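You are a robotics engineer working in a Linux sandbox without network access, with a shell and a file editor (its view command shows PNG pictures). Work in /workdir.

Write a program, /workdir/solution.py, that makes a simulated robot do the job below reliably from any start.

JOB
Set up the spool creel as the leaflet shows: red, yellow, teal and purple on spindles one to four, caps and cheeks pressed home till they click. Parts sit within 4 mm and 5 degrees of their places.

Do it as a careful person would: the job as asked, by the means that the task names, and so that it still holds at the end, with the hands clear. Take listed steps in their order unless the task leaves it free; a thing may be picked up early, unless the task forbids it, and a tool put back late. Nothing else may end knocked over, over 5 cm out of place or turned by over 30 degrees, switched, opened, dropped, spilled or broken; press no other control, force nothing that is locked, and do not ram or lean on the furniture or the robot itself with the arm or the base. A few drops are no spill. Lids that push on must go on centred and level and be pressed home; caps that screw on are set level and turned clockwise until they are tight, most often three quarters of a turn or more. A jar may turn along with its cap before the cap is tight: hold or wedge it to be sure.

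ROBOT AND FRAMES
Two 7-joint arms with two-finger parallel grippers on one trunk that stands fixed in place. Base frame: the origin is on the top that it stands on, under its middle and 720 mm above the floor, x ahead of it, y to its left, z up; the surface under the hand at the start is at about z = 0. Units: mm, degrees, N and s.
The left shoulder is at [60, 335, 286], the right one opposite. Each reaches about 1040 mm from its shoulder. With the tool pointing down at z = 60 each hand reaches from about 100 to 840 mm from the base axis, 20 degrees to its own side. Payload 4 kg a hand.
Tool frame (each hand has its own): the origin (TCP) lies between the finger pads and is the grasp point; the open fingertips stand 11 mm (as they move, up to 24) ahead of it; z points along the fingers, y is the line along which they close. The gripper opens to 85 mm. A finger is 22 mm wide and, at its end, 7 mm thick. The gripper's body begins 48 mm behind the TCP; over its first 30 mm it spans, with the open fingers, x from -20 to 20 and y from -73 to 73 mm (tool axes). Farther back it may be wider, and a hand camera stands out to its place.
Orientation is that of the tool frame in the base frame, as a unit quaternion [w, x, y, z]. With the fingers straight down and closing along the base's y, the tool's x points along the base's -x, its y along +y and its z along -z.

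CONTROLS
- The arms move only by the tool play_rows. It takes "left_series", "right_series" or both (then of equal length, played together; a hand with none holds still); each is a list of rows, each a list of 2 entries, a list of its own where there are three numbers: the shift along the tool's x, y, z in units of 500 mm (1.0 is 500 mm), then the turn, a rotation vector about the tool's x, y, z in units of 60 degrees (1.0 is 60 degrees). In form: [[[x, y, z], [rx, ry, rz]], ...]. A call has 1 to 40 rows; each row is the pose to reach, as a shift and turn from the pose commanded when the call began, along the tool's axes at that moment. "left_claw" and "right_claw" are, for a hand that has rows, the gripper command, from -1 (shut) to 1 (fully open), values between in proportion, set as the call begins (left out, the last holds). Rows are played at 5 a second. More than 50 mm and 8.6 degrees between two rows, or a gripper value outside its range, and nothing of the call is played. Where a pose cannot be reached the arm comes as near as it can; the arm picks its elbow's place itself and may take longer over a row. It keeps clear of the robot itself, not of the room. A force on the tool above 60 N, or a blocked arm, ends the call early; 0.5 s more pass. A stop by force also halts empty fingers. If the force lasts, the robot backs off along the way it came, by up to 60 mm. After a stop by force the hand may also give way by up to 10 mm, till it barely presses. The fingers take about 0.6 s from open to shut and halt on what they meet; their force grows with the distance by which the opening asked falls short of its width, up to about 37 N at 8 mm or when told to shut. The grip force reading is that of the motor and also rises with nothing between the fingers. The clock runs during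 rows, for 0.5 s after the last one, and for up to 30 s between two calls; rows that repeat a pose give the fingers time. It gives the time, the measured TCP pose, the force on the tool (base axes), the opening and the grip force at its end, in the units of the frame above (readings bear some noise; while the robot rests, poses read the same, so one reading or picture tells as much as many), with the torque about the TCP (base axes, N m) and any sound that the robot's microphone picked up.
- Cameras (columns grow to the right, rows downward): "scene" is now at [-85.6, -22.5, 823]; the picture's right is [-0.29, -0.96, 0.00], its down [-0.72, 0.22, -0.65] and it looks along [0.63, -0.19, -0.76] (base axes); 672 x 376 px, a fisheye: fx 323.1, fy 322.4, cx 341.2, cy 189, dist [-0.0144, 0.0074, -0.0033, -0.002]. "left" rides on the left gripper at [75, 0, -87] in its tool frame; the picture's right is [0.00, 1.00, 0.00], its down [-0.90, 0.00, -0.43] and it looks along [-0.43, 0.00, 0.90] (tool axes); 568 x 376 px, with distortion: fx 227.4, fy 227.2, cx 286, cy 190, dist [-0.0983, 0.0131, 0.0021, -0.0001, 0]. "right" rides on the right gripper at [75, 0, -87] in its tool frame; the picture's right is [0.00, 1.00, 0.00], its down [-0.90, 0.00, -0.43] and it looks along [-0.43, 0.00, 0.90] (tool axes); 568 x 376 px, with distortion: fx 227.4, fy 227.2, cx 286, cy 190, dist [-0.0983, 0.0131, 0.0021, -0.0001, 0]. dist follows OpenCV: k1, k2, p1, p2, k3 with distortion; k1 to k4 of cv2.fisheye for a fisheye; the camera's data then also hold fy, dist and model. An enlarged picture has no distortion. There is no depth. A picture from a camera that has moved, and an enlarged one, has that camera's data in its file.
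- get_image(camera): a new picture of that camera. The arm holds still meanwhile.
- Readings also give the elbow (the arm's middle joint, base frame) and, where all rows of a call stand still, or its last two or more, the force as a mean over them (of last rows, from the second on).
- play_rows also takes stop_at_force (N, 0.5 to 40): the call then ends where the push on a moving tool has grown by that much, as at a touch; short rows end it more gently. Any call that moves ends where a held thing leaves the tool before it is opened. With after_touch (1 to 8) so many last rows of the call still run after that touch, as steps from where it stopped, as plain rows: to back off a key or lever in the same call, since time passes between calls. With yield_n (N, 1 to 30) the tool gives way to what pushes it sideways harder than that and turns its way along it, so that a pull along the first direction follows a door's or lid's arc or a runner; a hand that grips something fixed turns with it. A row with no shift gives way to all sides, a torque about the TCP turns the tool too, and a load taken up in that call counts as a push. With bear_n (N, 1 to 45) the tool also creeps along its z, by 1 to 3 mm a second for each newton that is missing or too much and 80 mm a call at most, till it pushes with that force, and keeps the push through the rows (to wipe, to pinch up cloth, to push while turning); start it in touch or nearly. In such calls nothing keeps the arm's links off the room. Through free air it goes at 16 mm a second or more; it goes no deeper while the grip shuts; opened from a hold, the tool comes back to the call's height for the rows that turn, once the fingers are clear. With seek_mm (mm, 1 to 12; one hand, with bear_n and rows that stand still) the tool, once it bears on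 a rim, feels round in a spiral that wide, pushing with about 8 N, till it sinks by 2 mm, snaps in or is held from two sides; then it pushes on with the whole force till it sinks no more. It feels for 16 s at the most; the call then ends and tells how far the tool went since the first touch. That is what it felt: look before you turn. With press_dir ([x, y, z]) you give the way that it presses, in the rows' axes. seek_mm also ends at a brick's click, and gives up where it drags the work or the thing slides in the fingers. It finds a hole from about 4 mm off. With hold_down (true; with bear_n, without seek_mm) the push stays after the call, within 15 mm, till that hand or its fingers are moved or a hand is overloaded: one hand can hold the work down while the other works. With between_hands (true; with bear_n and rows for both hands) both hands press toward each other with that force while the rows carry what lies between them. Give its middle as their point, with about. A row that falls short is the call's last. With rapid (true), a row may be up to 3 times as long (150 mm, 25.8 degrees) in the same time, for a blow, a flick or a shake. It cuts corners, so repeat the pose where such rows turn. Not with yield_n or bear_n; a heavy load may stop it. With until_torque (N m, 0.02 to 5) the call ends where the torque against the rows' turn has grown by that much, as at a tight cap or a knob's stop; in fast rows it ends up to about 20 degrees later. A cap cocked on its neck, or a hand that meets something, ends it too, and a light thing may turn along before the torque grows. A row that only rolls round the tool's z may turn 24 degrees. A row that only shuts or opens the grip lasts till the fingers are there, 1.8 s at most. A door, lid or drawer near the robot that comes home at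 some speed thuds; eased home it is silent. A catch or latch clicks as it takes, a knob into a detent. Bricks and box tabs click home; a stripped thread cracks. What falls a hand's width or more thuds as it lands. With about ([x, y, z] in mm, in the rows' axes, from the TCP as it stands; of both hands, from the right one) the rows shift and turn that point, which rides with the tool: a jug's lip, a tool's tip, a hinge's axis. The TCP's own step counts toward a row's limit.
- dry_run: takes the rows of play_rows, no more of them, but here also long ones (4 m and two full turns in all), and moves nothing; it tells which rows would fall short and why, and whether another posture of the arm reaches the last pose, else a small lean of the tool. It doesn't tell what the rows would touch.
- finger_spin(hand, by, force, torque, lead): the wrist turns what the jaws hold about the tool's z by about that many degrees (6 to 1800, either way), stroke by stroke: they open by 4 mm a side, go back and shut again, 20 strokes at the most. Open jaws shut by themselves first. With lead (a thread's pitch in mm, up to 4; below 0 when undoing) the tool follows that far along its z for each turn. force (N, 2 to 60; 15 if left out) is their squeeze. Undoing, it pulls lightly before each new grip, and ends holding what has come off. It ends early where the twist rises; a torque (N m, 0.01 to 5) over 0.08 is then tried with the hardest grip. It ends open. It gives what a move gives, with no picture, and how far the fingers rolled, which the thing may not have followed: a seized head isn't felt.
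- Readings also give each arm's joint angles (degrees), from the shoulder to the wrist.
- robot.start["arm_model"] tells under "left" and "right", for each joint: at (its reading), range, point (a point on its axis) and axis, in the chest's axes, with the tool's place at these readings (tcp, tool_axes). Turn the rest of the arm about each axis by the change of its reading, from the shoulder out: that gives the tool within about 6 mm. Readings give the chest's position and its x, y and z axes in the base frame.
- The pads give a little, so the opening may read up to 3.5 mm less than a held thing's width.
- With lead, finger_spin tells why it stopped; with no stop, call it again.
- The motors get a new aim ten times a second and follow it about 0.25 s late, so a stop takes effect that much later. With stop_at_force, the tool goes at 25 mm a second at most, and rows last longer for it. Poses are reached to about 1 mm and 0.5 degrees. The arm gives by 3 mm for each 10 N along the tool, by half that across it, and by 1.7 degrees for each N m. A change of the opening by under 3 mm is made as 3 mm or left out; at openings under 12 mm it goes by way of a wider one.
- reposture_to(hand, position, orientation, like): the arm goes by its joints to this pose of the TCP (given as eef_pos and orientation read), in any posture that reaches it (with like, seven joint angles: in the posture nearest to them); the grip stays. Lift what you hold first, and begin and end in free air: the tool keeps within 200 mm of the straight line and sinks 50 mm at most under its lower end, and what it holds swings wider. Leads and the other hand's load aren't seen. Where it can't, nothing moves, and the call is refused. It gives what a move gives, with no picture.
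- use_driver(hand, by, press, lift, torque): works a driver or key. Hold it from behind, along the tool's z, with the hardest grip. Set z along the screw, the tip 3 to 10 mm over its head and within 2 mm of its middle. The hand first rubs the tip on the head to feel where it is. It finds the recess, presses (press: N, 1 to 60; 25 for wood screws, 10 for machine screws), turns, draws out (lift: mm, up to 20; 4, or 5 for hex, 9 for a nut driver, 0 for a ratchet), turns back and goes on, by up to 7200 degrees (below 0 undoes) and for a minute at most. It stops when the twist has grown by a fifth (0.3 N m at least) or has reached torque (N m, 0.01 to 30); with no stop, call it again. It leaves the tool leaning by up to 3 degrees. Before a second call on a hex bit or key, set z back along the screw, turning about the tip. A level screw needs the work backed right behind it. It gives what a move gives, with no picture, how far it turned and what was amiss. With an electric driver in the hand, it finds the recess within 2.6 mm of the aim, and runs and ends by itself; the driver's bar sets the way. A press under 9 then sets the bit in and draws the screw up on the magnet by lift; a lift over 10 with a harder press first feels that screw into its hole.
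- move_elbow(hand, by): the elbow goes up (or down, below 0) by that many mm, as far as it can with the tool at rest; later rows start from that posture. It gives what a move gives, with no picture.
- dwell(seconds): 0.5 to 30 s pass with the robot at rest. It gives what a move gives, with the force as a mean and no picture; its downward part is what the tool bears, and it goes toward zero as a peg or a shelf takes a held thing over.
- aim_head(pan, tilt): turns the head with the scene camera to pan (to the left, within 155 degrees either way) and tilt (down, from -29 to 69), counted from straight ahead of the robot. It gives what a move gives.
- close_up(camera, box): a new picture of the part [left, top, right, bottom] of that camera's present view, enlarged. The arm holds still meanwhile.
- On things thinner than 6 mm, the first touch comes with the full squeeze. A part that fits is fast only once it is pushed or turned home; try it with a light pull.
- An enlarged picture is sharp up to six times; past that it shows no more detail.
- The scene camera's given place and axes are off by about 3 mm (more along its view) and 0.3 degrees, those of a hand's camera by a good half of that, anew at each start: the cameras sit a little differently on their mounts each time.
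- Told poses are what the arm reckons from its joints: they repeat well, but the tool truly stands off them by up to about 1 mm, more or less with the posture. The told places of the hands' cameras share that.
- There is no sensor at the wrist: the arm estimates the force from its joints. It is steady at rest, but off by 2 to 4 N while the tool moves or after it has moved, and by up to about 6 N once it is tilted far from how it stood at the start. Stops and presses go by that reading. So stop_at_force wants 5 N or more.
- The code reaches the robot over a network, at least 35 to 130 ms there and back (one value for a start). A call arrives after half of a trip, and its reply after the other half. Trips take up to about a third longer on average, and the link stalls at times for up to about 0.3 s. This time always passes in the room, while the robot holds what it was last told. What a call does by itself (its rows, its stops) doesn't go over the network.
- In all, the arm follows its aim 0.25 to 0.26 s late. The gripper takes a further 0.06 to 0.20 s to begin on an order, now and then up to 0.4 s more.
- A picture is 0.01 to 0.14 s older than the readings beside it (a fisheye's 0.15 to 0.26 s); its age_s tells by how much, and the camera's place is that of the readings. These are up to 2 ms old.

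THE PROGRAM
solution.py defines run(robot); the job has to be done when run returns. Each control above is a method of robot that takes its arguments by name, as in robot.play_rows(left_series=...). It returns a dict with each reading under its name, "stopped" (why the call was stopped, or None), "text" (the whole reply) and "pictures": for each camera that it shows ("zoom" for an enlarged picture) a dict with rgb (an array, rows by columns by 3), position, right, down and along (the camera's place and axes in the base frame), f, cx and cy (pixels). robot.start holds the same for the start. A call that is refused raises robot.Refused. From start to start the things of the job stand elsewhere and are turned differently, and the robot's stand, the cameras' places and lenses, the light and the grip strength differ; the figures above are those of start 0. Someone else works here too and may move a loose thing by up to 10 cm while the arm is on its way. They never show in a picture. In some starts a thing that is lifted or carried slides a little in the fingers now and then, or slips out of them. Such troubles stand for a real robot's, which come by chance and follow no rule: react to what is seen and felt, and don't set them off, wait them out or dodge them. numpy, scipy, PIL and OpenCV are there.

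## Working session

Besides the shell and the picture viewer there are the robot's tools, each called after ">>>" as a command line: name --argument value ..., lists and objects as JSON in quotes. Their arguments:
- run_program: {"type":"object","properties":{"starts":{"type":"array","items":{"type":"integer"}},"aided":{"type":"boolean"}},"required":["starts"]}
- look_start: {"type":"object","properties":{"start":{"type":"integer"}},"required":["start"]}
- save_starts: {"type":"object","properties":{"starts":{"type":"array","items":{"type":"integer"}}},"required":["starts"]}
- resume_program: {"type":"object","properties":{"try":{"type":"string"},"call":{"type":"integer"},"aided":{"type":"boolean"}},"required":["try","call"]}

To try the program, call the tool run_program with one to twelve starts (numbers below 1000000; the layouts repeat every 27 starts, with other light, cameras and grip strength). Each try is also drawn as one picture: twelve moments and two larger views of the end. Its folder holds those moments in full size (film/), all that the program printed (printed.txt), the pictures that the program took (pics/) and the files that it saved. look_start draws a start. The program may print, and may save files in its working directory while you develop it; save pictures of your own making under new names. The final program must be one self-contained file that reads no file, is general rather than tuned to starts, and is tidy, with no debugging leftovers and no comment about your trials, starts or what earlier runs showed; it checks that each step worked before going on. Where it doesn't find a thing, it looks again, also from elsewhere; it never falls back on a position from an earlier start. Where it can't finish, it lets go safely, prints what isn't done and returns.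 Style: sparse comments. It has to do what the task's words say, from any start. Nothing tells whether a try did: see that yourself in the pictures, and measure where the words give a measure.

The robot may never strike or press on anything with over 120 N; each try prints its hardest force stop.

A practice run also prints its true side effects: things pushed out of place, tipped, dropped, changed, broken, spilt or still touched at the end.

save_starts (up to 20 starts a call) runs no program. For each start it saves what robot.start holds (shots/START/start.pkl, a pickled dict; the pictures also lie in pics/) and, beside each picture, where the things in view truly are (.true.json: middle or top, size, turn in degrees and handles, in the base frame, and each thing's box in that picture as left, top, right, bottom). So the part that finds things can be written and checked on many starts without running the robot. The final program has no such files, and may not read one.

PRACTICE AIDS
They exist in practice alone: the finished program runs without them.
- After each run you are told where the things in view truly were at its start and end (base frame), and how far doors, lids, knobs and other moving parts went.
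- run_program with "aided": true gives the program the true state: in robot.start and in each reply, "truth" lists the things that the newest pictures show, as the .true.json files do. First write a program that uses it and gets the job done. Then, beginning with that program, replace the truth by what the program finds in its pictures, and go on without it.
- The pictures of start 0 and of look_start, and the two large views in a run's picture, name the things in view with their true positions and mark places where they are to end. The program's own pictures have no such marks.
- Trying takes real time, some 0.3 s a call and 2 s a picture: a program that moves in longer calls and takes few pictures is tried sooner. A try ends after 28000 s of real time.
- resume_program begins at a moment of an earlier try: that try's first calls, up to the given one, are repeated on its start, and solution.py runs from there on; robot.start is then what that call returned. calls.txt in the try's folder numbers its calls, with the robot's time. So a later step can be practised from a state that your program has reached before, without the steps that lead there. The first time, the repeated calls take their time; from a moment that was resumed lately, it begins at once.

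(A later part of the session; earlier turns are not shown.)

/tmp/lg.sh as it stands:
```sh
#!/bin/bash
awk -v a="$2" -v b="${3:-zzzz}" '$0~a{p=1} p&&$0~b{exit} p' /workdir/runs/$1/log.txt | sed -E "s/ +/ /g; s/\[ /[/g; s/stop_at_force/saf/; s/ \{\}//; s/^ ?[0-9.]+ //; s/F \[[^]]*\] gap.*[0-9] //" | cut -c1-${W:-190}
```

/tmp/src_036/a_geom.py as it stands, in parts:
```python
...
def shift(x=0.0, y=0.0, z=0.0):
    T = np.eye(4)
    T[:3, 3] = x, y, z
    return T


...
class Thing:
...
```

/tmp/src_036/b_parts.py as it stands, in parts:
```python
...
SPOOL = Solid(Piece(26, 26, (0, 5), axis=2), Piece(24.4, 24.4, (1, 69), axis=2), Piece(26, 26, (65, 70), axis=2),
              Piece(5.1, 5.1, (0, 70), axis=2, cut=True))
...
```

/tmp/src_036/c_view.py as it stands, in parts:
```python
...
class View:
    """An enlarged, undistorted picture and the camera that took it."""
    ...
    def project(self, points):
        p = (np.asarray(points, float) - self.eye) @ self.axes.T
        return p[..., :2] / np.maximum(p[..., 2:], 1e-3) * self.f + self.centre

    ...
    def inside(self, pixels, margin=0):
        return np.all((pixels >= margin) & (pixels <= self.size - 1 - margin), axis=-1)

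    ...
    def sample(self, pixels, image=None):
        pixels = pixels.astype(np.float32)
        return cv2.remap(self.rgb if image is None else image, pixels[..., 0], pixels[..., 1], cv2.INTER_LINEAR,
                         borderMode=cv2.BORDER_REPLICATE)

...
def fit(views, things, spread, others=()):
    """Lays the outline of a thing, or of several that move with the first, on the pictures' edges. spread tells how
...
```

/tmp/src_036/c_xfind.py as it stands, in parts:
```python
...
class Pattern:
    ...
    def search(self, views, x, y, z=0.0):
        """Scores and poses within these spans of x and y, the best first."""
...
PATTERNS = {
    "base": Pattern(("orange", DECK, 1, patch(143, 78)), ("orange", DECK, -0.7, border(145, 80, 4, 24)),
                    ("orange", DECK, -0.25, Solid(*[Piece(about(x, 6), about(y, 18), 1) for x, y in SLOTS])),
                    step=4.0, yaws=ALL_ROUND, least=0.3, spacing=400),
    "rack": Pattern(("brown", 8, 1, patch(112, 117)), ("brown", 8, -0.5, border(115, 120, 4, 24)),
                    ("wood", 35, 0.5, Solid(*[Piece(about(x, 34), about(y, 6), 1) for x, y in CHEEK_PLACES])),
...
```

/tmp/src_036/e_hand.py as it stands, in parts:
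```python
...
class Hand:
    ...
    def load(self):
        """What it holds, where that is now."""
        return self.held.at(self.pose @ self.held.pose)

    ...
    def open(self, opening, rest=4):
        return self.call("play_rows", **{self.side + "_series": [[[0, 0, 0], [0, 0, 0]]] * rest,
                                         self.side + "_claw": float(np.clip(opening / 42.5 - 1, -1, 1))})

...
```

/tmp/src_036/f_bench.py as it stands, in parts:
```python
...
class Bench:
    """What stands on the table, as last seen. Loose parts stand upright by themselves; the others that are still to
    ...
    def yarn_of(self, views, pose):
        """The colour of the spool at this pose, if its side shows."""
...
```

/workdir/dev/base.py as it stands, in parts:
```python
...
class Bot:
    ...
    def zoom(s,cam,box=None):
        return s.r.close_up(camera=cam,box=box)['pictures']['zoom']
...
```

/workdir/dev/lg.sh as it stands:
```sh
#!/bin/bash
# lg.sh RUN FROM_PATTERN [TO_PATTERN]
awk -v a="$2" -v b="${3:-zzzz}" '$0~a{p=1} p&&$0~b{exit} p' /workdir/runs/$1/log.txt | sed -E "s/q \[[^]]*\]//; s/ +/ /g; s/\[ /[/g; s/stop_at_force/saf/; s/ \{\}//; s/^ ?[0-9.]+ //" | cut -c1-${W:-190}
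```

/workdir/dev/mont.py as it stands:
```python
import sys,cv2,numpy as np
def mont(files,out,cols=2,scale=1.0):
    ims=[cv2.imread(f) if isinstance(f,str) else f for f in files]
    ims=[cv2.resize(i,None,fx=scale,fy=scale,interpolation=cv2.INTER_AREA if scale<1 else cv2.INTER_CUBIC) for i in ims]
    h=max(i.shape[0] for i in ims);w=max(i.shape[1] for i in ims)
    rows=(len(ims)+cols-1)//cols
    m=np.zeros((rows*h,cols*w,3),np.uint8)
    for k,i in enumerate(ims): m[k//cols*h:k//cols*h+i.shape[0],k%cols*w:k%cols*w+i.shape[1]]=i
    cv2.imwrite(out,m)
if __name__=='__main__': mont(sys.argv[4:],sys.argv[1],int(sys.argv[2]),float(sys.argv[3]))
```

View /workdir/runs/037_start59/film.png

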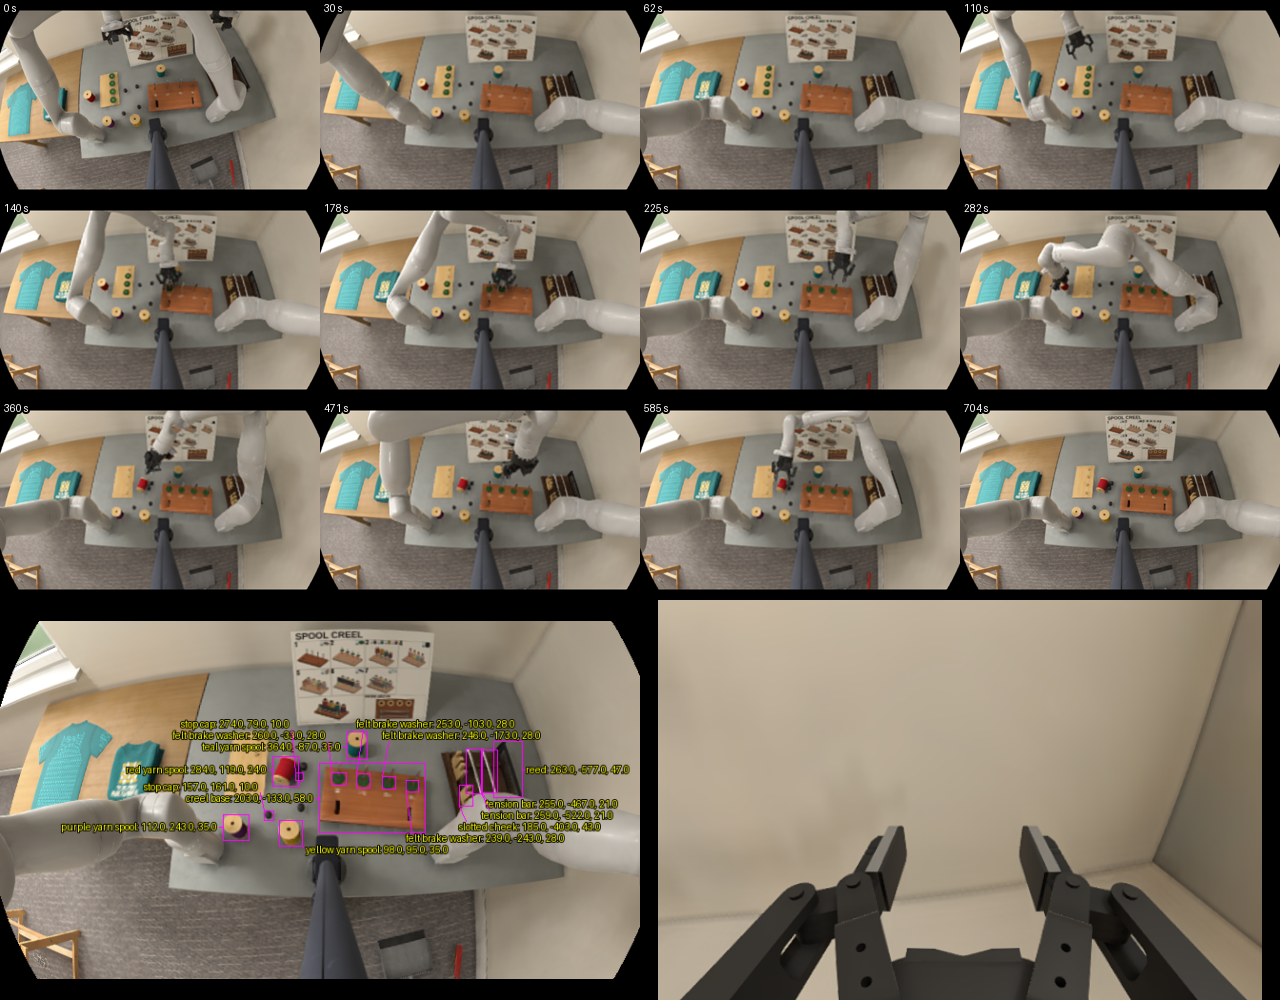

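```bash
cd /workdir; W=200 dev/lg.sh 037_start59 "#120 STEP" "#204 " | grep -v "ranked" | grep -v "repo .* \(swing\|travel\)" | head -90
```

```text
#120 STEP red spool 
#120 TAKE red spool 
#120 pick 0.4s (np.float64(3.8), 'right', [72.0, 54.0, -0.0, 43.0, 3.0, 72.0, -13.0], 'spin', -120, 'tilt', 12, 'w', 51.5)
#120 FETCH red spool right 
#123 play r fetch 1 {'right_claw': 0.52} [290.1 346.3 198.7] F [1.4 -0.6 -0.8] gap 64.4 0.1 
#124 take_stock 0.2s red0.70@286,353,0 cap0.64@156,160,0 cap0.80@291,137,0 tea0.76@367,-91,0 yel0.79@104,88,0 pur0.76@118,235,0 cap0.78@183,64,0 cap0.80@310,59,0
#125 fit 42 fetch* red spool share 0.96 moved [0.08 0.22 -0.59 -0. -0. 0. ] at [286.44 354.12 -0.74] 0.0 err [-0.56 -0.88 -0.74]
#126 play r approach 8 {'saf': 10} [285.5 352.6 100.4] F [1.2 -0.8 0. ] gap 64.4 0.0 
#127 fit 43 fetch* red spool share 0.95 moved [-0.18 -0.04 -0.96 -0. -0. -0. ] at [286.26 354.07 -1.7 ] 0.0 err [-0.74 -0.93 -1.7 ]
#128 play r approach 6 {'saf': 10} [286.1 353.4 58.8] F [0.9 -0.2 -0.4] gap 64.4 0.0 
#129 play r fetch 2 {'right_claw': -1.0} [286.2 353.2 58.7] F [1.2 -0.4 -0.3] gap 50.5 31.0 
#130 play r fetch 2 {'saf': 20} [285.1 353. 73.5] F [-1. -0.5 -2.6] gap 50.5 30.6 
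#131 play r fetch 8 [285.5 352.8 198.4] F [1.6 1.3 -1.6] gap 50.5 30.1 
#131 AIM right 
#132 !! aim Lost the red spool slipped out of the fingers
#132 RECOVER 
#132 HUNT red spool
#134 FIND_FALLEN right red spool 
#142 FIND_FALLEN left red spool 
#144 fit 56 find_fallen red spool share 0.96 moved [0.04 -0.11 -0.3 -0.5 0. 0. ] at [344.6 123.79 24.75] 160.1 err [-2.39 0.48 0.75]
#144 TAKE red spool 
#144 pick 0.4s (np.float64(15.1), 'left', [31.0, 37.0, 0.0, 91.0, -6.0, 86.0, -9.0], 'spin', -180, 'tilt', 55, 'w', 49)
#144 FETCH red spool left 
#146 play l fetch 1 {'left_claw': 0.46} [320.3 130.7 171. ] F [-0.3 -0.7 0.5] gap 62.0 0.1 
#147 fit 57 fetch* red spool share 0.94 moved [0.54 -0.44 -0.04 -0.36 -0. 0. ] at [344.47 124.18 24.26] 160.1 err [-2.49 0.96 0.26]
#148 play l approach 8 {'saf': 10} [321. 133.4 83.6] F [-0.3 -0.3 0.4] gap 62.0 0.0 
#149 fit 58 fetch* red spool share 0.94 moved [-0.2 -0.03 -0.08 -0.02 -0. 0. ] at [344.55 124.19 24.46] 160.2 err [-2.42 0.95 0.46]
#150 play l approach 6 {'saf': 10} [321.2 132.3 32.2] F [0.1 -0.5 -0.2] gap 62.0 0.0 
#151 play l fetch 2 {'left_claw': -1.0} [321.3 132.3 32.4] F [0.1 -0.3 -0.1] gap 50.8 30.8 
#152 play l fetch 2 {'saf': 20} [321.1 132.6 45.9] F [-0.3 -2.2 -0.3] gap 50.8 30.6 
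#153 play l fetch 8 [321.6 133.4 158.6] F [0.3 -1.6 -0.8] gap 8.2 2.6 STOP stopped in row 7 (left hand): the held thing left the tool; the commanded pose is now the measured one
#153 !! fetch Lost the red spool slipped out of the fingers
#153 RECOVER 
#154 play l rise 2 [321.6 133.2 163.7] F [-0.4 -1.5 -0.9] gap 0.0 25.2 
#154 HUNT red spool
#159 FIND_FALLEN right red spool 
#161 fit 65 find_fallen red spool share 0.94 moved [0.02 -0.06 0.05 0.02 0. 0. ] at [316.06 107.47 23.34] -17.7 err [-1.3 -0.97 -0.66]
#161 TAKE red spool 
#161 pick 0.3s (np.float64(27.9), 'right', [81.0, 43.0, -15.0, 89.0, 53.0, 78.0, -137.0], 'spin', 0, 'tilt', 45, 'w', 49)
#161 FETCH red spool right 
#164 play r fetch 1 {'right_claw': 0.46} [270.9 118.7 172.6] F [2.2 -1.5 -1.9] gap 62.0 0.1 
#165 fit 66 fetch* red spool share 0.97 moved [0.2 -0.21 -1.46 -0.04 0. 0. ] at [317.55 107.16 23.16] -17.7 err [0.17 -1.31 -0.84]
#166 play r approach 8 {'saf': 10} [273.5 121.3 81.6] F [1.5 -1.6 -0.9] gap 62.0 0.1 
#167 fit 67 fetch* red spool share 0.91 moved [0.16 -0.3 0.15 -0.03 0. 0. ] at [317.5 107.49 23.01] -17.7 err [0.11 -1. -0.99]
#168 play r approach 6 {'saf': 10} [273.4 122. 37.8] F [1.6 -0.5 1.1] gap 62.0 0.2 STOP
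#168 !! fetch Bump the hand met something
#168 RECOVER 
#169 play r rise 8 [273. 121.4 158.8] F [1.8 -0.5 -3.8] gap 62.0 0.1 
#169 STUDY base
#171 fit 68 fitted base share 0.88 moved [1.39 1.71 -0.18 0.01 -0.06 -0.07] at [201.72 -134.88 -0.18] -95.6 err [-1.28 -1.82 -0.38]
#171 TAKE red spool 
#171 pick 0.3s (np.float64(29.7), 'right', [76.0, 39.0, -15.0, 90.0, 46.0, 71.0, 51.0], 'spin', 180, 'tilt', 55, 'w', 49)
#171 FETCH red spool right 
#173 play r fetch 1 {'right_claw': 0.46} [272.7 118.2 173.4] F [1.5 -1.2 -0.8] gap 62.0 0.2 
#174 fit 69 fetch* red spool share 0.97 moved [0.01 0.34 0.42 0.01 0. 0. ] at [316.99 107.3 23. ] -17.7 err [-0.39 -1.19 -1. ]
#175 play r approach 8 {'saf': 10} [274. 121.1 82.3] F [1.9 -0.1 -1.6] gap 62.0 0.1 
#176 fit 70 fetch* red spool share 0.94 moved [-0.64 -0.26 0.31 -0. -0. 0. ] at [316.78 107.63 23.64] -18.0 err [-0.61 -0.86 -0.36]
#177 play r approach 6 {'saf': 10} [274.8 122.1 36.3] F [2.1 -0.4 -1.2] gap 62.0 0.3 STOP
#177 !! fetch Bump the hand met something
#177 RECOVER 
#178 play r rise 8 [273.9 121.9 159.9] F [4.2 -1.4 -1.5] gap 62.0 0.1 
#178 STUDY base
#180 fit 71 fitted base share 0.91 moved [-0.58 -0.14 0.07 -0.01 -0.05 -0. ] at [201.64 -134.29 0.07] -95.6 err [-1.34 -1.24 -0.13]
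#180 TAKE red spool 
#180 pick 0.3s (np.float64(30.7), 'right', [58.0, 56.0, -60.0, 89.0, 76.0, 104.0, -149.0], 'spin', 0, 'tilt', 45, 'w', 49)
#180 FETCH red spool right 
#183 play r fetch 1 {'right_claw': 0.46} [273.7 113.7 179.7] F [2.3 -1.1 -2.8] gap 62.0 0.1 
#184 fit 72 fetch* red spool share 0.95 moved [0.51 -0.56 -0.86 -0.01 0. 0. ] at [317.77 107.91 23.13] -17.9 err [0.38 -0.59 -0.87]
#185 play r approach 8 {'saf': 10} [273.9 121.5 81.7] F [3. -1.4 0.2] gap 62.0 0.1 
#186 fit 73 fetch* red spool share 0.92 moved [0.22 -0.05 0.19 0.05 -0. -0. ] at [317.59 108.01 22.91] -18.0 err [0.22 -0.46 -1.09]
#187 play r approach 6 {'saf': 10} [273.3 122.5 36.9] F [3.6 -1.3 -1.9] gap 62.0 0.1 STOP
#187 !! fetch Bump the hand met something
#187 RECOVER 
#188 play r rise 8 [273.5 122.8 159.2] F [2.3 -0.9 -2.6] gap 62.0 0.0 
#188 STUDY base
#194 fit 74 fitted base share 0.92 moved [-2.34 -1.36 0.16 -0.04 -0.02 -0.22] at [200.52 -131.83 0.16] -95.8 err [-2.44 1.19 -0.04]
#194 TAKE red spool 
#194 pick 0.3s (np.float64(25.8), 'left', [6.0, 43.0, -45.0, 95.0, 10.0, 84.0, -37.0], 'spin', -180, 'tilt', 55, 'w', 49)
#194 FETCH red spool left 
#197 play l fetch 1 {'left_claw': 0.46} [286.9 118.3 177.3] F [0.1 -1.3 -0.1] gap 62.0 0.1 
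#198 fit 75 fetch* red spool share 0.95 moved [-0.97 -0.14 2.65 0.26 -0. 0. ] at [315.11 108.94 23.87] 163.0 err [-2.22 0.62 -0.13]
#199 play l approach 8 {'saf': 10} [291.6 116.8 83.4] F [0.9 0.3 0.6] gap 62.0 0.0 
#200 fit 76 fetch* red spool share 0.94 moved [-0.36 0.12 -0.19 -0.01 -0. 0. ] at [315.25 108.76 24.23] 162.6 err [-2.08 0.44 0.23]
#201 play l approach 6 {'saf': 10} [290.8 115.9 40.5] F [0.2 0.1 3.4] gap 62.0 0.6 STOP
#201 !! fetch Bump the hand met something
#201 RECOVER 
#202 play l rise 7 [291.4 115.6 159.7] F [1.1 -0.6 0.4] gap 62.0 0.0 
#202 STUDY base
```

```bash
cd /workdir; grep -n "take_stock" runs/037_start72/log.txt | cut -c1-230 | head -30;  grep -E "STEP|FIND_FALLEN" runs/037_start72/log.txt | head -12
```

```text
6:  18.7 #9 take_stock 6.1s tea0.73@488,386,0 pur0.78@35,231,0 yel0.51@254,420,0 cap0.82@402,446,0 cap0.81@303,663,0 cap0.80@370,552,0 cap0.74@562,608,0
9:  33.7 #13 take_stock 0.6s tea0.73@488,386,0 pur0.78@35,231,0 yel0.51@254,420,0 cap0.82@402,446,0 cap0.81@303,663,0 cap0.80@370,552,0 cap0.74@562,608,0
11:  37.6 #16 take_stock 1.5s tea0.66@489,391,0 pur0.78@35,231,0 yel0.51@254,420,0 cap0.82@402,446,0 cap0.81@303,663,0 cap0.80@370,552,0 cap0.74@562,608,0
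13:  41.8 #19 take_stock 0.1s tea0.66@489,391,0 pur0.78@35,231,0 yel0.51@254,420,0 cap0.82@402,446,0 cap0.81@303,663,0 cap0.80@370,552,0 cap0.74@562,608,0
15:  45.6 #22 take_stock 0.5s tea0.66@489,391,0 pur0.78@35,231,0 yel0.51@254,420,0 cap0.82@402,446,0 cap0.81@303,663,0 cap0.80@370,552,0 cap0.74@562,608,0
18:  51.7 #26 take_stock 0.5s pur0.64@35,234,0 yel0.36@254,426,0 was0.68@241,543,0 was0.68@184,540,0 was0.70@128,537,0 was0.75@71,533,0 tea0.66@489,391,0 cap0.82@402,446,0 cap0.81@303,663,0 cap0.80@370,552,0 cap0.74@562,608,0
20:  56.6 #29 take_stock 0.7s was0.82@191,528,16 was0.84@245,531,15 was0.85@138,524,16 was0.84@83,521,15 cap0.80@304,668,0 pur0.64@35,234,0 yel0.36@254,426,0 was0.70@128,537,0 was0.75@71,533,0 tea0.66@489,391,0 cap0.82@402,446,0 c
60: 134.3 #56 take_stock 0.4s yel0.62@256,422,0 was0.84@246,529,16 was0.74@192,525,15 was0.76@139,522,15 was0.75@85,518,15 cap0.80@304,668,0 pur0.64@35,234,0 was0.70@128,537,0 was0.75@71,533,0 tea0.66@489,391,0 cap0.82@402,446,0 c
67: 146.9 #60 take_stock 0.4s yel0.54@256,421,0 was0.69@246,528,15 was0.70@192,524,15 was0.74@139,521,15 was0.75@85,518,15 cap0.80@304,668,0 pur0.64@35,234,0 was0.70@128,537,0 was0.75@71,533,0 tea0.66@489,391,0 cap0.82@402,446,0 c
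103: 210.3 #86 take_stock 0.3s yel0.74@256,422,0 was0.69@192,525,15 was0.79@85,518,15 was0.71@138,521,15 cap0.80@304,668,0 pur0.64@35,234,0 was0.70@128,537,0 was0.75@71,533,0 tea0.66@489,391,0 cap0.82@402,446,0 cap0.80@370,552,0 c
134: 249.7 #107 take_stock 0.2s was0.72@137,521,15 was0.72@84,518,15 yel0.74@256,422,0 cap0.80@304,668,0 pur0.64@35,234,0 was0.70@128,537,0 was0.75@71,533,0 tea0.66@489,391,0 cap0.82@402,446,0 cap0.80@370,552,0 cap0.74@562,608,0
168: 302.4 #131 take_stock 0.1s was0.72@138,521,15 yel0.74@256,422,0 cap0.80@304,668,0 pur0.64@35,234,0 was0.70@128,537,0 was0.75@71,533,0 tea0.66@489,391,0 cap0.82@402,446,0 cap0.80@370,552,0 cap0.74@562,608,0
196: 340.9 #152 take_stock 0.0s yel0.74@256,422,0 cap0.80@304,668,0 pur0.64@35,234,0 was0.70@128,537,0 was0.75@71,533,0 tea0.66@489,391,0 cap0.82@402,446,0 cap0.80@370,552,0 cap0.74@562,608,0
202: 350.3 #157 take_stock 0.2s tea0.68@493,387,0 yel0.74@256,422,0 cap0.80@304,668,0 pur0.64@35,234,0 was0.70@128,537,0 was0.75@71,533,0 cap0.82@402,446,0 cap0.80@370,552,0 cap0.74@562,608,0
205: 354.2 #159 take_stock 0.5s tea0.68@493,387,0 yel0.74@256,422,0 cap0.80@304,668,0 pur0.64@35,234,0 was0.70@128,537,0 was0.75@71,533,0 cap0.82@402,446,0 cap0.80@370,552,0 cap0.74@562,608,0
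211: 365.4 #164 take_stock 0.1s tea0.68@493,387,0 yel0.74@256,422,0 cap0.80@304,668,0 pur0.64@35,234,0 was0.70@128,537,0 was0.75@71,533,0 cap0.82@402,446,0 cap0.80@370,552,0 cap0.74@562,608,0
215: 369.7 #167 take_stock 0.1s tea0.68@493,387,0 yel0.74@256,422,0 cap0.80@304,668,0 pur0.64@35,234,0 was0.70@128,537,0 was0.75@71,533,0 cap0.82@402,446,0 cap0.80@370,552,0 cap0.74@562,608,0
218: 372.8 #169 take_stock 1.4s tea0.72@492,388,0 yel0.74@257,421,0 cap0.74@405,448,0 cap0.70@373,554,0 cap0.75@565,612,0 cap0.80@304,668,0 pur0.64@35,234,0 was0.70@128,537,0 was0.75@71,533,0
222: 383.9 #172 take_stock 0.6s pur0.71@37,233,0 tea0.72@492,388,0 yel0.74@257,421,0 cap0.74@405,448,0 cap0.70@373,554,0 cap0.75@565,612,0 cap0.80@304,668,0 was0.70@128,537,0 was0.75@71,533,0
225: 387.5 #174 take_stock 0.1s pur0.71@37,233,0 tea0.72@492,388,0 yel0.74@257,421,0 cap0.74@405,448,0 cap0.70@373,554,0 cap0.75@565,612,0 cap0.80@304,668,0 was0.70@128,537,0 was0.75@71,533,0
231: 406.4 #180 take_stock 1.0s yel0.67@256,422,0 cap0.84@372,553,0 cap0.74@404,448,0 pur0.71@37,233,0 tea0.72@492,388,0 cap0.75@565,612,0 cap0.80@304,668,0 was0.70@128,537,0 was0.75@71,533,0
234: 413.9 #182 take_stock 1.6s yel0.67@256,422,0 cap0.84@372,553,0 cap0.74@404,448,0 pur0.71@37,233,0 tea0.72@492,388,0 cap0.75@565,612,0 cap0.80@304,668,0 was0.70@128,537,0 was0.75@71,533,0
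242: 430.9 #189 take_stock 0.1s yel0.67@256,422,0 cap0.84@372,553,0 cap0.74@404,448,0 pur0.71@37,233,0 tea0.72@492,388,0 cap0.75@565,612,0 cap0.80@304,668,0 was0.70@128,537,0 was0.75@71,533,0
249: 454.6 #197 take_stock 0.6s yel0.67@256,422,0 cap0.84@372,553,0 cap0.74@404,448,0 pur0.71@37,233,0 tea0.72@492,388,0 cap0.75@565,612,0 cap0.80@304,668,0 was0.70@128,537,0 was0.75@71,533,0
255: 464.4 #202 take_stock 1.3s tea0.65@492,388,0 cap0.71@373,553,0 cap0.73@405,448,0 yel0.67@256,422,0 pur0.71@37,233,0 cap0.75@565,612,0 cap0.80@304,668,0 was0.70@128,537,0 was0.75@71,533,0
261: 475.4 #207 take_stock 0.1s tea0.65@492,388,0 cap0.71@373,553,0 cap0.73@405,448,0 yel0.67@256,422,0 pur0.71@37,233,0 cap0.75@565,612,0 cap0.80@304,668,0 was0.70@128,537,0 was0.75@71,533,0
268: 491.9 #214 take_stock 0.1s tea0.65@492,388,0 cap0.71@373,553,0 cap0.73@405,448,0 yel0.67@256,422,0 pur0.71@37,233,0 cap0.75@565,612,0 cap0.80@304,668,0 was0.70@128,537,0 was0.75@71,533,0
275: 505.2 #220 take_stock 0.1s tea0.65@492,388,0 cap0.71@373,553,0 cap0.73@405,448,0 yel0.67@256,422,0 pur0.71@37,233,0 cap0.75@565,612,0 cap0.80@304,668,0 was0.70@128,537,0 was0.75@71,533,0
281: 516.7 #225 take_stock 1.2s cap0.75@372,553,0 cap0.72@305,664,0 tea0.65@492,388,0 cap0.73@405,448,0 yel0.67@256,422,0 pur0.71@37,233,0 cap0.75@565,612,0 was0.70@128,537,0 was0.75@71,533,0
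287: 528.4 #230 take_stock 0.0s cap0.75@372,553,0 cap0.72@305,664,0 tea0.65@492,388,0 cap0.73@405,448,0 yel0.67@256,422,0 pur0.71@37,233,0 cap0.75@565,612,0 was0.70@128,537,0 was0.75@71,533,0
   0.0 #0 STEP washer 
 191.9 #80 STEP washer 
 242.4 #103 STEP washer 
 295.1 #127 STEP washer 
 338.5 #150 STEP red spool 
 340.9 #152 FIND_FALLEN left  red spool 
 350.3 #157 FIND_FALLEN right  red spool 
 354.2 #159 FIND_FALLEN right  red spool 
 365.4 #164 FIND_FALLEN left  red spool 
 369.7 #167 FIND_FALLEN left  red spool 
 372.8 #169 FIND_FALLEN left  red spool 
 383.9 #172 FIND_FALLEN left  red spool 
```

View /workdir/runs/037_start72/film.png

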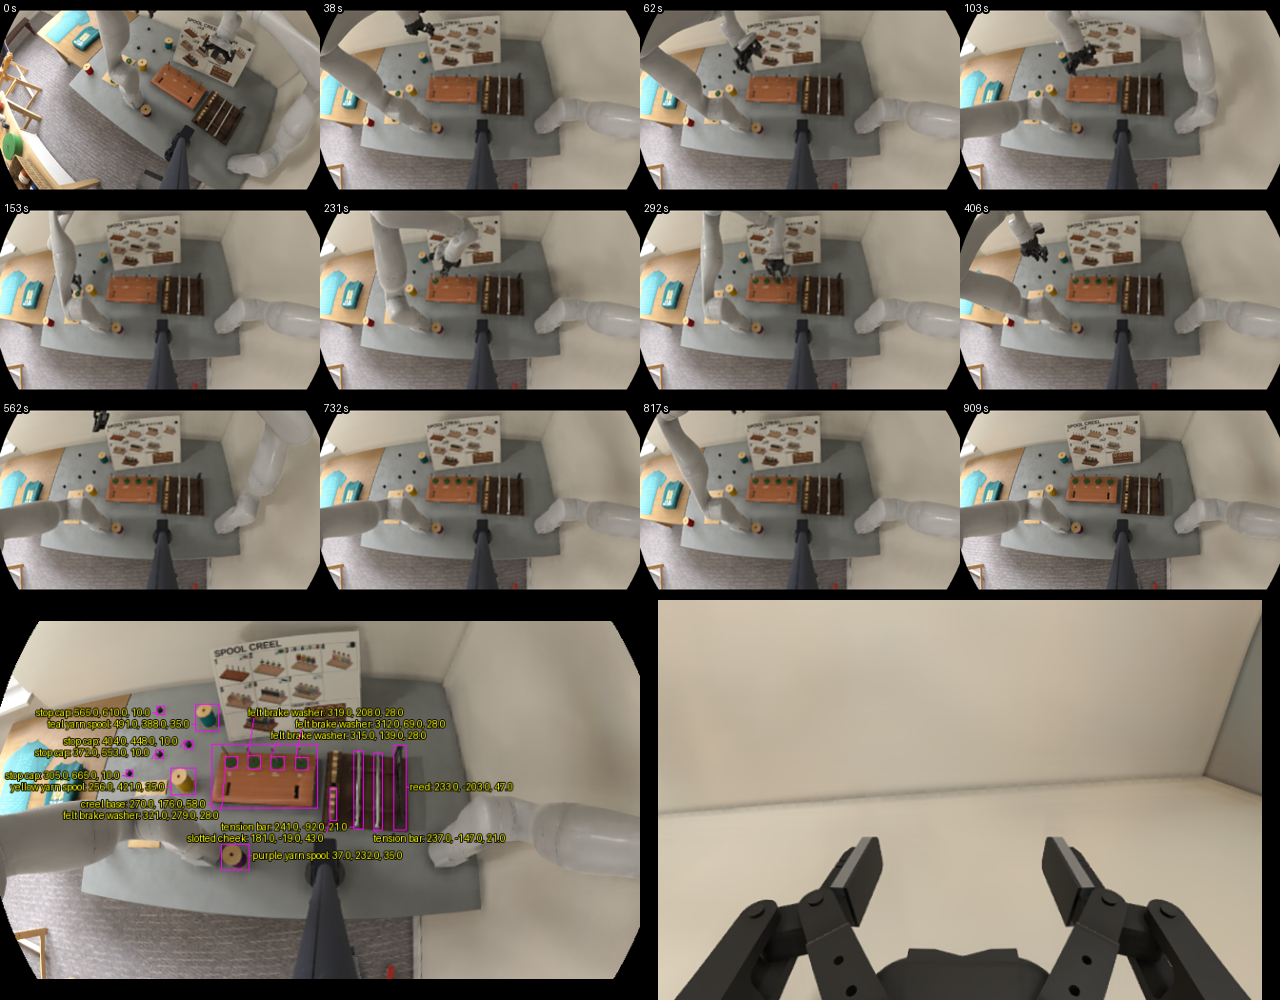

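```bash
cd /workdir; cat > /tmp/t.py <<'EOF'
from lib import *
for r in sorted(glob.glob('runs/029_*') + glob.glob('runs/03[0147]_*')):
    fs = sorted(glob.glob(r + '/state/*.pkl'), key=lambda f: int(os.path.basename(f)[:-4]))
    if len(fs) < 2: continue
    d = pickle.load(open(fs[1], 'rb')); room = d['room']
    print(r[5:], 'layout', int(r.split('start')[1]) % 27, 'spots', d['spots'].min(0)[:2], d['spots'].max(0)[:2], 'far %.0f side %.0f' % (room[3][0][0][0][0] - room[3][0][0][1][0] + 10, room[4][0][0][0][1] + room[4][0][0][1][1] - 3), 'leaflet', d['fixtures']['leaflet'][1][:2, 3])
EOF
dev/py /tmp/t.py | sort -k3,3n; grep -m3 take_stock runs/030_start72/log.txt | cut -c1-200; ls runs/037_start72/pics | head -8
```

```text
029_start54 layout 0 spots [   0. -760.] [680. 400.] far 752 side -796 leaflet [ 582. -236.]
029_start55 layout 1 spots [   0. -760.] [680. 400.] far 752 side -792 leaflet [ 582. -212.]
031_start28 layout 1 spots [   0. -760.] [680. 400.] far 738 side -804 leaflet [ 570. -220.]
034_start28 layout 1 spots [   0. -760.] [680. 400.] far 738 side -804 leaflet [ 570. -220.]
029_start56 layout 2 spots [   0. -640.] [680. 520.] far 752 side -688 leaflet [ 558. -136.]
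034_start56 layout 2 spots [   0. -640.] [680. 520.] far 750 side -688 leaflet [ 558. -136.]
029_start57 layout 3 spots [   0. -480.] [680. 640.] far 744 side -540 leaflet [606.  60.]
031_start30 layout 3 spots [   0. -520.] [680. 640.] far 750 side -544 leaflet [610.  60.]
037_start57 layout 3 spots [   0. -480.] [680. 640.] far 746 side -540 leaflet [606.  60.]
029_start58 layout 4 spots [   0. -760.] [680. 400.] far 740 side -792 leaflet [ 598. -156.]
037_start31 layout 4 spots [   0. -760.] [680. 400.] far 734 side -784 leaflet [ 594. -152.]
029_start59 layout 5 spots [   0. -760.] [680. 400.] far 748 side -796 leaflet [ 574. -120.]
031_start32 layout 5 spots [   0. -760.] [680. 400.] far 730 side -796 leaflet [ 558. -120.]
034_start32 layout 5 spots [   0. -760.] [680. 400.] far 730 side -796 leaflet [ 558. -120.]
037_start32 layout 5 spots [   0. -760.] [680. 400.] far 730 side -796 leaflet [ 558. -120.]
037_start59 layout 5 spots [   0. -760.] [680. 400.] far 750 side -796 leaflet [ 570. -120.]
029_start60 layout 6 spots [   0. -560.] [680. 600.] far 740 side -588 leaflet [598.   8.]
029_start61 layout 7 spots [   0. -640.] [680. 480.] far 752 side -700 leaflet [582. -72.]
034_start61 layout 7 spots [   0. -640.] [680. 480.] far 750 side -700 leaflet [582. -72.]
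029_start62 layout 8 spots [   0. -760.] [680. 400.] far 736 side -796 leaflet [ 586. -244.]
031_start35 layout 8 spots [   0. -760.] [680. 400.] far 746 side -784 leaflet [ 590. -240.]
029_start63 layout 9 spots [   0. -720.] [680. 400.] far 732 side -776 leaflet [ 562. -156.]
034_start36 layout 9 spots [   0. -760.] [680. 400.] far 758 side -796 leaflet [ 582. -168.]
034_start63 layout 9 spots [   0. -720.] [680. 400.] far 730 side -776 leaflet [ 562. -156.]
029_start64 layout 10 spots [   0. -760.] [680. 400.] far 740 side -800 leaflet [ 582. -188.]
037_start64 layout 10 spots [   0. -760.] [680. 400.] far 742 side -800 leaflet [ 582. -188.]
029_start65 layout 11 spots [   0. -640.] [680. 520.] far 760 side -692 leaflet [ 602. -148.]
031_start38 layout 11 spots [   0. -640.] [680. 520.] far 742 side -692 leaflet [ 590. -152.]
030_start66 layout 12 spots [   0. -440.] [680. 720.] far 736 side -492 leaflet [586.  96.]
030_start67 layout 13 spots [   0. -640.] [680. 520.] far 748 side -688 leaflet [602. -96.]
031_start40 layout 13 spots [   0. -640.] [680. 520.] far 738 side -688 leaflet [ 594. -100.]
037_start67 layout 13 spots [   0. -640.] [680. 520.] far 746 side -688 leaflet [ 598. -100.]
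030_start68 layout 14 spots [   0. -440.] [680. 720.] far 748 side -492 leaflet [594.  84.]
034_start41 layout 14 spots [   0. -440.] [680. 720.] far 738 side -492 leaflet [590.  84.]
037_start41 layout 14 spots [   0. -440.] [680. 680.] far 738 side -496 leaflet [590.  84.]
030_start69 layout 15 spots [   0. -640.] [680. 480.] far 756 side -696 leaflet [ 566. -148.]
030_start70 layout 16 spots [   0. -640.] [680. 480.] far 748 side -696 leaflet [590. -60.]
034_start70 layout 16 spots [   0. -640.] [680. 480.] far 750 side -696 leaflet [590. -60.]
030_start71 layout 17 spots [   0. -560.] [680. 600.] far 740 side -596 leaflet [594.   0.]
030_start72 layout 18 spots [   0. -400.] [640. 760.] far 692 side -444 leaflet [530. 108.]
037_start72 layout 18 spots [   0. -400.] [640. 760.] far 690 side -444 leaflet [530. 108.]
030_start73 layout 19 spots [   0. -560.] [680. 600.] far 748 side -592 leaflet [602. -12.]
  18.7 #9 take_stock 6.0s tea0.73@488,386,0 pur0.78@35,231,0 yel0.51@254,420,0 cap0.82@402,446,0 cap0.82@303,663,0 cap0.81@370,552,0 cap0.74@562,608,0 cap0.48@69,291,0 cap0.36@191,23,0 cap0.52@322,37,
  33.7 #13 take_stock 1.3s tea0.73@488,386,0 pur0.78@35,231,0 yel0.51@254,420,0 cap0.82@402,446,0 cap0.82@303,663,0 cap0.81@370,552,0 cap0.74@562,608,0 cap0.48@69,291,0 cap0.52@322,37,0
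  39.2 #16 take_stock 1.5s tea0.67@489,390,0 cap0.75@401,450,0 pur0.78@35,231,0 yel0.51@254,420,0 cap0.82@303,663,0 cap0.81@370,552,0 cap0.74@562,608,0 cap0.48@69,291,0 cap0.52@322,37,0
000_left.json
000_left.png
000_right.json
000_right.png
000_scene.json
000_scene.png
009_scene.json
009_scene.png
```

```bash
cd /workdir; grep -E "take_stock|STEP|FIND_F|!!" runs/030_start72/log.txt | awk '/STEP red/{p=1} p' | cut -c1-150 | head -20; grep -n "repo" runs/037_start72/log.txt | awk -F'[][]' '{split($2,a," "); if (a[2]>480) print}' | sed -E 's/ +/ /g' | cut -c1-100 | tail -22; ls runs/037_start72/pics | grep png | tr '\n' ' '
```

```text
 409.9 #181 STEP red spool 
 413.1 #183 take_stock 0.1s cap0.76@372,553,0 yel0.72@256,422,0 cap0.78@304,668,0 pur0.63@35,234,0 was0.71@128,537,0 cap0.33@288,35,0 tea0.67@489,390,
 413.1 #183 FIND_FALLEN left  red spool 
 416.7 #185 take_stock 1.4s cap0.34@268,34,0 cap0.76@372,553,0 yel0.72@256,422,0 cap0.78@304,668,0 pur0.63@35,234,0 was0.71@128,537,0 tea0.67@489,390,
 416.7 #185 FIND_FALLEN left  red spool 
 430.2 #190 take_stock 0.0s cap0.34@268,34,0 cap0.76@372,553,0 yel0.72@256,422,0 cap0.78@304,668,0 pur0.63@35,234,0 was0.71@128,537,0 tea0.67@489,390,
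 430.2 #190 FIND_FALLEN left  red spool 
 439.1 #195 take_stock 0.2s tea0.64@492,388,0 cap0.34@268,34,0 cap0.76@372,553,0 yel0.72@256,422,0 cap0.78@304,668,0 pur0.63@35,234,0 was0.71@128,537,
 439.1 #195 FIND_FALLEN left  red spool 
 453.6 #200 take_stock 0.1s tea0.64@492,388,0 cap0.34@268,34,0 cap0.76@372,553,0 yel0.72@256,422,0 cap0.78@304,668,0 pur0.63@35,234,0 was0.71@128,537,
 453.6 #200 FIND_FALLEN right  red spool 
 463.3 #205 take_stock 0.7s yel0.42@255,423,0 cap0.78@405,448,0 tea0.64@492,388,0 cap0.34@268,34,0 cap0.76@372,553,0 cap0.78@304,668,0 pur0.63@35,234,
 463.3 #205 FIND_FALLEN left  red spool 
 469.7 #207 take_stock 0.6s pur0.69@38,232,0 yel0.42@255,423,0 cap0.78@405,448,0 tea0.64@492,388,0 cap0.34@268,34,0 cap0.76@372,553,0 cap0.78@304,668,
 469.7 #207 FIND_FALLEN left  red spool 
 478.3 #212 take_stock 1.0s cap0.70@565,610,0 cap0.61@373,553,0 pur0.69@38,232,0 yel0.42@255,423,0 cap0.78@405,448,0 tea0.64@492,388,0 cap0.34@268,34,
 478.3 #212 FIND_FALLEN left  red spool 
 484.5 #215 take_stock 0.1s cap0.70@565,610,0 cap0.61@373,553,0 pur0.69@38,232,0 yel0.42@255,423,0 cap0.78@405,448,0 tea0.64@492,388,0 cap0.34@268,34,
 484.5 #215 FIND_FALLEN left  red spool 
 500.4 #220 take_stock 1.1s yel0.56@257,422,0 cap0.75@373,554,0 cap0.72@405,448,0 cap0.70@565,610,0 pur0.69@38,232,0 tea0.64@492,388,0 cap0.34@268,34,
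266: 488.5 #212 repo l swing 0 {} [384.2 585.2 583.2] q [-36 -12 0 81 3 69 51] F [-0.7 -1.2 0.5] gap
267: 491.9 #213 repo l swing 0 {} [ 99. 539.5 285.2] q [-64 0 10 113 4 82 14] F [ 0. -1. -0.3] gap 4
270: 496.0 #215 repo l swing 0 {} [381.7 590.2 582.4] q [-33 -12 4 81 2 69 52] F [-2.7 0.3 -0.5] gap
279: 514.0 #223 repo l swing 0 {} [491.4 539.1 636.3] q [-24 -6 2 71 1 65 93] F [-2. 0.7 -0.4] gap 4
280: 516.7 #224 repo l swing 0 {} [305.9 643.7 302. ] q [-51 13 1 92 0 74 97] F [ 0. -0.4 1.1] gap 4
283: 522.3 #226 repo l swing 0 {} [491.8 539.9 635.7] q [-25 -6 1 71 0 64 94] F [-2. 0.8 0.7] gap 45
291: 534.4 #233 repo l swing 0 {} [583.4 505.1 677.3] q [-17 2 4 60 -6 62 68] F [-3.1 1.4 0.2] gap 4
292: 536.3 #234 repo l swing 0 {} [523.9 679.3 296.3] q [-42 30 0 70 -11 69 46] F [ 1.1 -0.6 1.8] ga
295: 539.9 #236 repo l swing 0 {} [583.7 503.9 676.5] q [-22 3 -1 60 -6 62 68] F [-2. 1.8 0.1] gap 4
310: 568.6 #248 repo l swing 0 {} [397.4 681.7 636.8] q [-38 -5 9 70 -2 65 62] F [-2.1 -1. 0.8] gap 
311: 571.1 #249 repo l swing 0 {} [ 60.9 741.7 299.5] q [-77 15 17 91 -4 75 34] F [ 0.5 -1.3 1.5] ga
314: 575.3 #251 repo l swing 0 {} [398.9 680.4 636. ] q [-36 -5 10 71 -1 65 62] F [-2.7 0.7 -0.2] ga
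329: 614.4 #265 repo l swing 0 {} [531.8 508.2 258.9] q [-41 26 0 93 -40 65 105] F [ 1.2 -0.1 -0.3] 
346: 661.7 #280 repo l travel 0 {} [236.6 563.6 159.6] q [-69 27 2 110 -19 69 -23] F [0.9 0.2 0. ] g
347: 665.8 #282 repo l swing 0 {} [495.7 586.7 509.4] q [-38 1 -2 80 -9 62 33] F [-0.6 0.1 -0.5] gap
391: 803.0 #323 repo l swing 0 {} [ 78.5 539.7 301. ] q [-81 -13 3 119 1 74 114] F [ 1. -0.1 0. ] ga
394: 810.8 #325 repo l travel 0 {} [392.5 671.8 300.6] q [-45 24 1 77 0 79 1] F [ 0.1 -0.5 1. ] gap 
397: 814.1 #327 repo l travel 0 {} [393.9 670.5 325.5] q [-45 23 1 74 0 83 1] F [ 0.2 -0.4 0.7] gap 
426: 867.1 #351 repo l swing 0 {} [526.1 704.6 325.4] q [ -46 35 -1 56 -13 81 -118] F [1.2 0. 0.1] g
427: 868.2 #352 repo l travel 0 {} [524.9 705. 284.6] q [ -46 35 -1 63 -13 74 -117] F [ 0.7 0.2 -0.2
430: 872.5 #354 repo l travel 0 {} [ 63. 751.8 299.8] q [ -78 16 16 89 -5 75 -115] F [-0.2 -0.6 0.9]
433: 880.7 #356 repo l swing 0 {} [402. 682.4 637.2] q [-39 -4 8 70 -2 65 -13] F [-2.8 -0.4 0.6] gap
000_left.png 000_right.png 000_scene.png 009_scene.png 010_zoom.png 011_zoom.png 012_zoom.png 016_zoom.png 017_zoom.png 020_zoom.png 021_zoom.png 023_zoom.png 024_zoom.png 027_zoom.png 028_zoom.png 032_zoom.png 033_zoom.png 036_zoom.png 037_zoom.png 040_zoom.png 043_zoom.png 045_zoom.png 050_zoom.png 057_zoom.png 060_zoom.png 063_zoom.png 068_zoom.png 074_zoom.png 075_zoom.png 080_zoom.png 081_zoom.png 084_zoom.png 095_zoom.png 096_zoom.png 097_zoom.png 104_zoom.png 111_zoom.png 112_zoom.png 115_zoom.png 121_zoom.png 122_zoom.png 123_zoom.png 130_zoom.png 135_zoom.png 136_zoom.png 138_zoom.png 149_zoom.png 150_zoom.png 151_zoom.png 158_zoom.png 162_zoom.png 163_zoom.png 166_zoom.png 173_zoom.png 174_zoom.png 175_zoom.png 183_zoom.png 185_zoom.png 191_zoom.png 193_zoom.png 199_zoom.png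 202_zoom.png 204_zoom.png 208_zoom.png 210_zoom.png 213_zoom.png 217_zoom.png 219_zoom.png 227_zoom.png 230_zoom.png 234_zoom.png 236_zoom.png 241_zoom.png 246_zoom.png 249_zoom.png 254_zoom.png 261_zoom.png 266_zoom.png 271_zoom.png 277_zoom.png 282_zoom.png 284_zoom.png 286_zoom.png 293_zoom.png 298_zoom.png 302_zoom.png 304_zoom.png 310_zoom.png 316_zoom.png 319_zoom.png 324_zoom.png 327_zoom.png 333_zoom.png 336_zoom.png 342_zoom.png 345_zoom.png 350_zoom.png 356_zoom.png 361_zoom.png 367_zoom.png 370_zoom.png 373_zoom.png 375_zoom.png 381_zoom.png 383_zoom.png 388_zoom.png 390_zoom.png 396_zoom.png 404_zoom.png 406_zoom.png 411_zoom.png 
```

```bash
cd /workdir; cat > /tmp/t.py <<'EOF'
from lib import *
from PIL import Image
def pic(f):
    j = json.load(open(f[:-4] + '.json')); j = j.get('camera', j)
    j['rgb'] = np.array(Image.open(f).convert('RGB')); return j
ims = []
for r in ('037_start72', '030_start72'):
  for f in sorted(glob.glob(f'runs/{r}/pics/*zoom.png')):
    j = pic(f); v = View(j); sp = Thing(SPOOL, shift(46, 713, 0))
    if v.inside(v.project(sp.middle), 10) and (sp.middle - v.eye) @ v.axes[2] > 0:
        res = PATTERNS['spool'].search([v], (0, 100), (660, 760))
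        top = v.sample(v.project(np.array([[[46 + 15, 713, 70.]]])), v.tone)[0, 0]
        b = Bench.__new__(Bench)
        print(f, v.eye.round(), [(round(float(s), 2), T[:2, 3]) for s, T in res], 'top', top, b.yarn_of([v], sp.pose), 'fit %.2f' % fit([v], sp, (6, 6, .3, 0, 0, 0))[1])
        if len(ims) < 6 and r[:3] == '037': ims.append(v.rgb[..., ::-1])
mont(ims, '/tmp/m.png', 3, .7) if 0 else mont(ims, '/tmp/m.png', 3)
EOF
dev/py /tmp/t.py
```

```text
runs/037_start72/pics/012_zoom.png [-104.    0.  800.] [] top [ 0.04 -0.02 -0.19] None fit 0.23
runs/037_start72/pics/016_zoom.png [324.  61. 388.] [] top [ 0.06 -0.08 -1.55] None fit 0.25
runs/037_start72/pics/027_zoom.png [ 340. -169.  388.] [] top [ 0.05 -0.01 -1.48] None fit 0.40
runs/037_start72/pics/032_zoom.png [296. 293. 351.] [(0.27, array([ 80., 756.]))] top [ 0.07 -0.05 -0.58] None fit 0.40
runs/037_start72/pics/036_zoom.png [300. 556. 350.] [] top [-0.01 -0.25  0.42] red fit 0.85
runs/037_start72/pics/037_zoom.png [300. 556. 350.] [] top [ 0.05 -0.25  0.38] red fit 0.77
runs/037_start72/pics/074_zoom.png [320. 590. 302.] [] top [-0.   -0.22  0.54] red fit 0.80
runs/037_start72/pics/075_zoom.png [320. 590. 303.] [] top [-0.02 -0.21  0.51] red fit 0.71
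runs/037_start72/pics/135_zoom.png [ 85. 519. 268.] [(0.31, array([ 70., 754.]))] top [-0.02 -0.16  0.5 ] red fit 0.69
runs/037_start72/pics/266_zoom.png [360. 590. 389.] [] top [ 0.1  -0.09 -1.51] None fit 0.57
runs/037_start72/pics/293_zoom.png [100. 806. 387.] [] top [-0.02 -0.23  0.52] None fit 0.73
runs/037_start72/pics/373_zoom.png [145. 502. 388.] [] top [-0.02 -0.16  0.38] red fit 0.75
runs/037_start72/pics/375_zoom.png [448. 725. 388.] [] top [-0.03 -0.08  0.62] red fit 0.71
runs/037_start72/pics/406_zoom.png [ -1. 714. 387.] [] top [-0.02 -0.19  0.41] None fit 0.96
runs/030_start72/pics/012_zoom.png [-104.    0.  800.] [] top [ 0.04 -0.02 -0.18] None fit 0.27
runs/030_start72/pics/016_zoom.png [324.  61. 388.] [] top [ 0.07 -0.09 -1.55] None fit 0.25
runs/030_start72/pics/020_zoom.png [494. 274. 400.] [] top [ 0.07 -0.06 -1.98] None fit 0.26
runs/030_start72/pics/041_zoom.png [296. 292. 350.] [] top [ 0.05 -0.07 -0.52] None fit 0.48
runs/030_start72/pics/045_zoom.png [300. 556. 349.] [] top [ 0.1  -0.25  0.45] red fit 0.83
runs/030_start72/pics/046_zoom.png [301. 555. 350.] [] top [ 0.03 -0.25  0.38] red fit 0.82
runs/030_start72/pics/080_zoom.png [318. 590. 302.] [] top [ 0.01 -0.23  0.54] red fit 0.80
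runs/030_start72/pics/085_zoom.png [137. 525. 268.] [] top [-0.   -0.24  0.45] red fit 0.70
runs/030_start72/pics/142_zoom.png [ 76. 509. 267.] [] top [ 0.06 -0.05 -0.94] None fit 0.42
runs/030_start72/pics/166_zoom.png [ 85. 526. 400.] [] top [-0.03  0.01  0.43] red fit 0.82
runs/030_start72/pics/168_zoom.png [124. 614. 388.] [] top [ 0.01 -0.18  0.53] red fit 0.68
runs/030_start72/pics/170_zoom.png [179. 790. 388.] [] top [ 0.02 -0.22  0.58] red fit 0.68
runs/030_start72/pics/181_zoom.png [342. 401. 349.] [] top [ 0.29 -0.42 -0.3 ] red fit 0.71
runs/030_start72/pics/187_zoom.png [157. 248. 374.] [] top [ 0.02 -0.2   0.63] red fit 0.92
runs/030_start72/pics/258_zoom.png [229. 297. 388.] [(0.27, array([ 96., 748.]))] top [ 0.06 -0.23  0.53] red fit 0.81
runs/030_start72/pics/283_zoom.png [366. 680. 388.] [] top [ 0.08 -0.19  0.69] red fit 0.73
runs/030_start72/pics/296_zoom.png [132. 514. 389.] [] top [-0.02 -0.17  0.42] red fit 0.77
runs/030_start72/pics/323_zoom.png [127. 714. 387.] [(0.44, array([ 46., 716.]))] top [ 0.06 -0.26  0.26] None fit 0.79
runs/030_start72/pics/326_zoom.png [-30. 793. 230.] [(0.56, array([ 48., 710.]))] top [ 0.06 -0.29  0.17] red fit 0.84
runs/030_start72/pics/329_zoom.png [  4. 796. 266.] [] top [-0.01 -0.2   0.13] red fit 0.84
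runs/030_start72/pics/331_zoom.png [  1. 793. 170.] [(0.64, array([ 48., 710.]))] top [ 0.17 -0.32  0.02] red fit 0.89
runs/030_start72/pics/339_zoom.png [194. 712. 389.] [] top [-0.02  0.02  0.3 ] None fit 0.00
runs/030_start72/pics/341_zoom.png [ 55. 590. 350.] [] top [-0.02  0.05  0.45] None fit 0.05
runs/030_start72/pics/345_zoom.png [ 56. 642. 399.] [] top [-0.02  0.02  0.22] None fit 0.00
runs/030_start72/pics/643_zoom.png [ 196. -186.  334.] [] top [ 0.05 -0.01 -0.94] None fit 0.18
```

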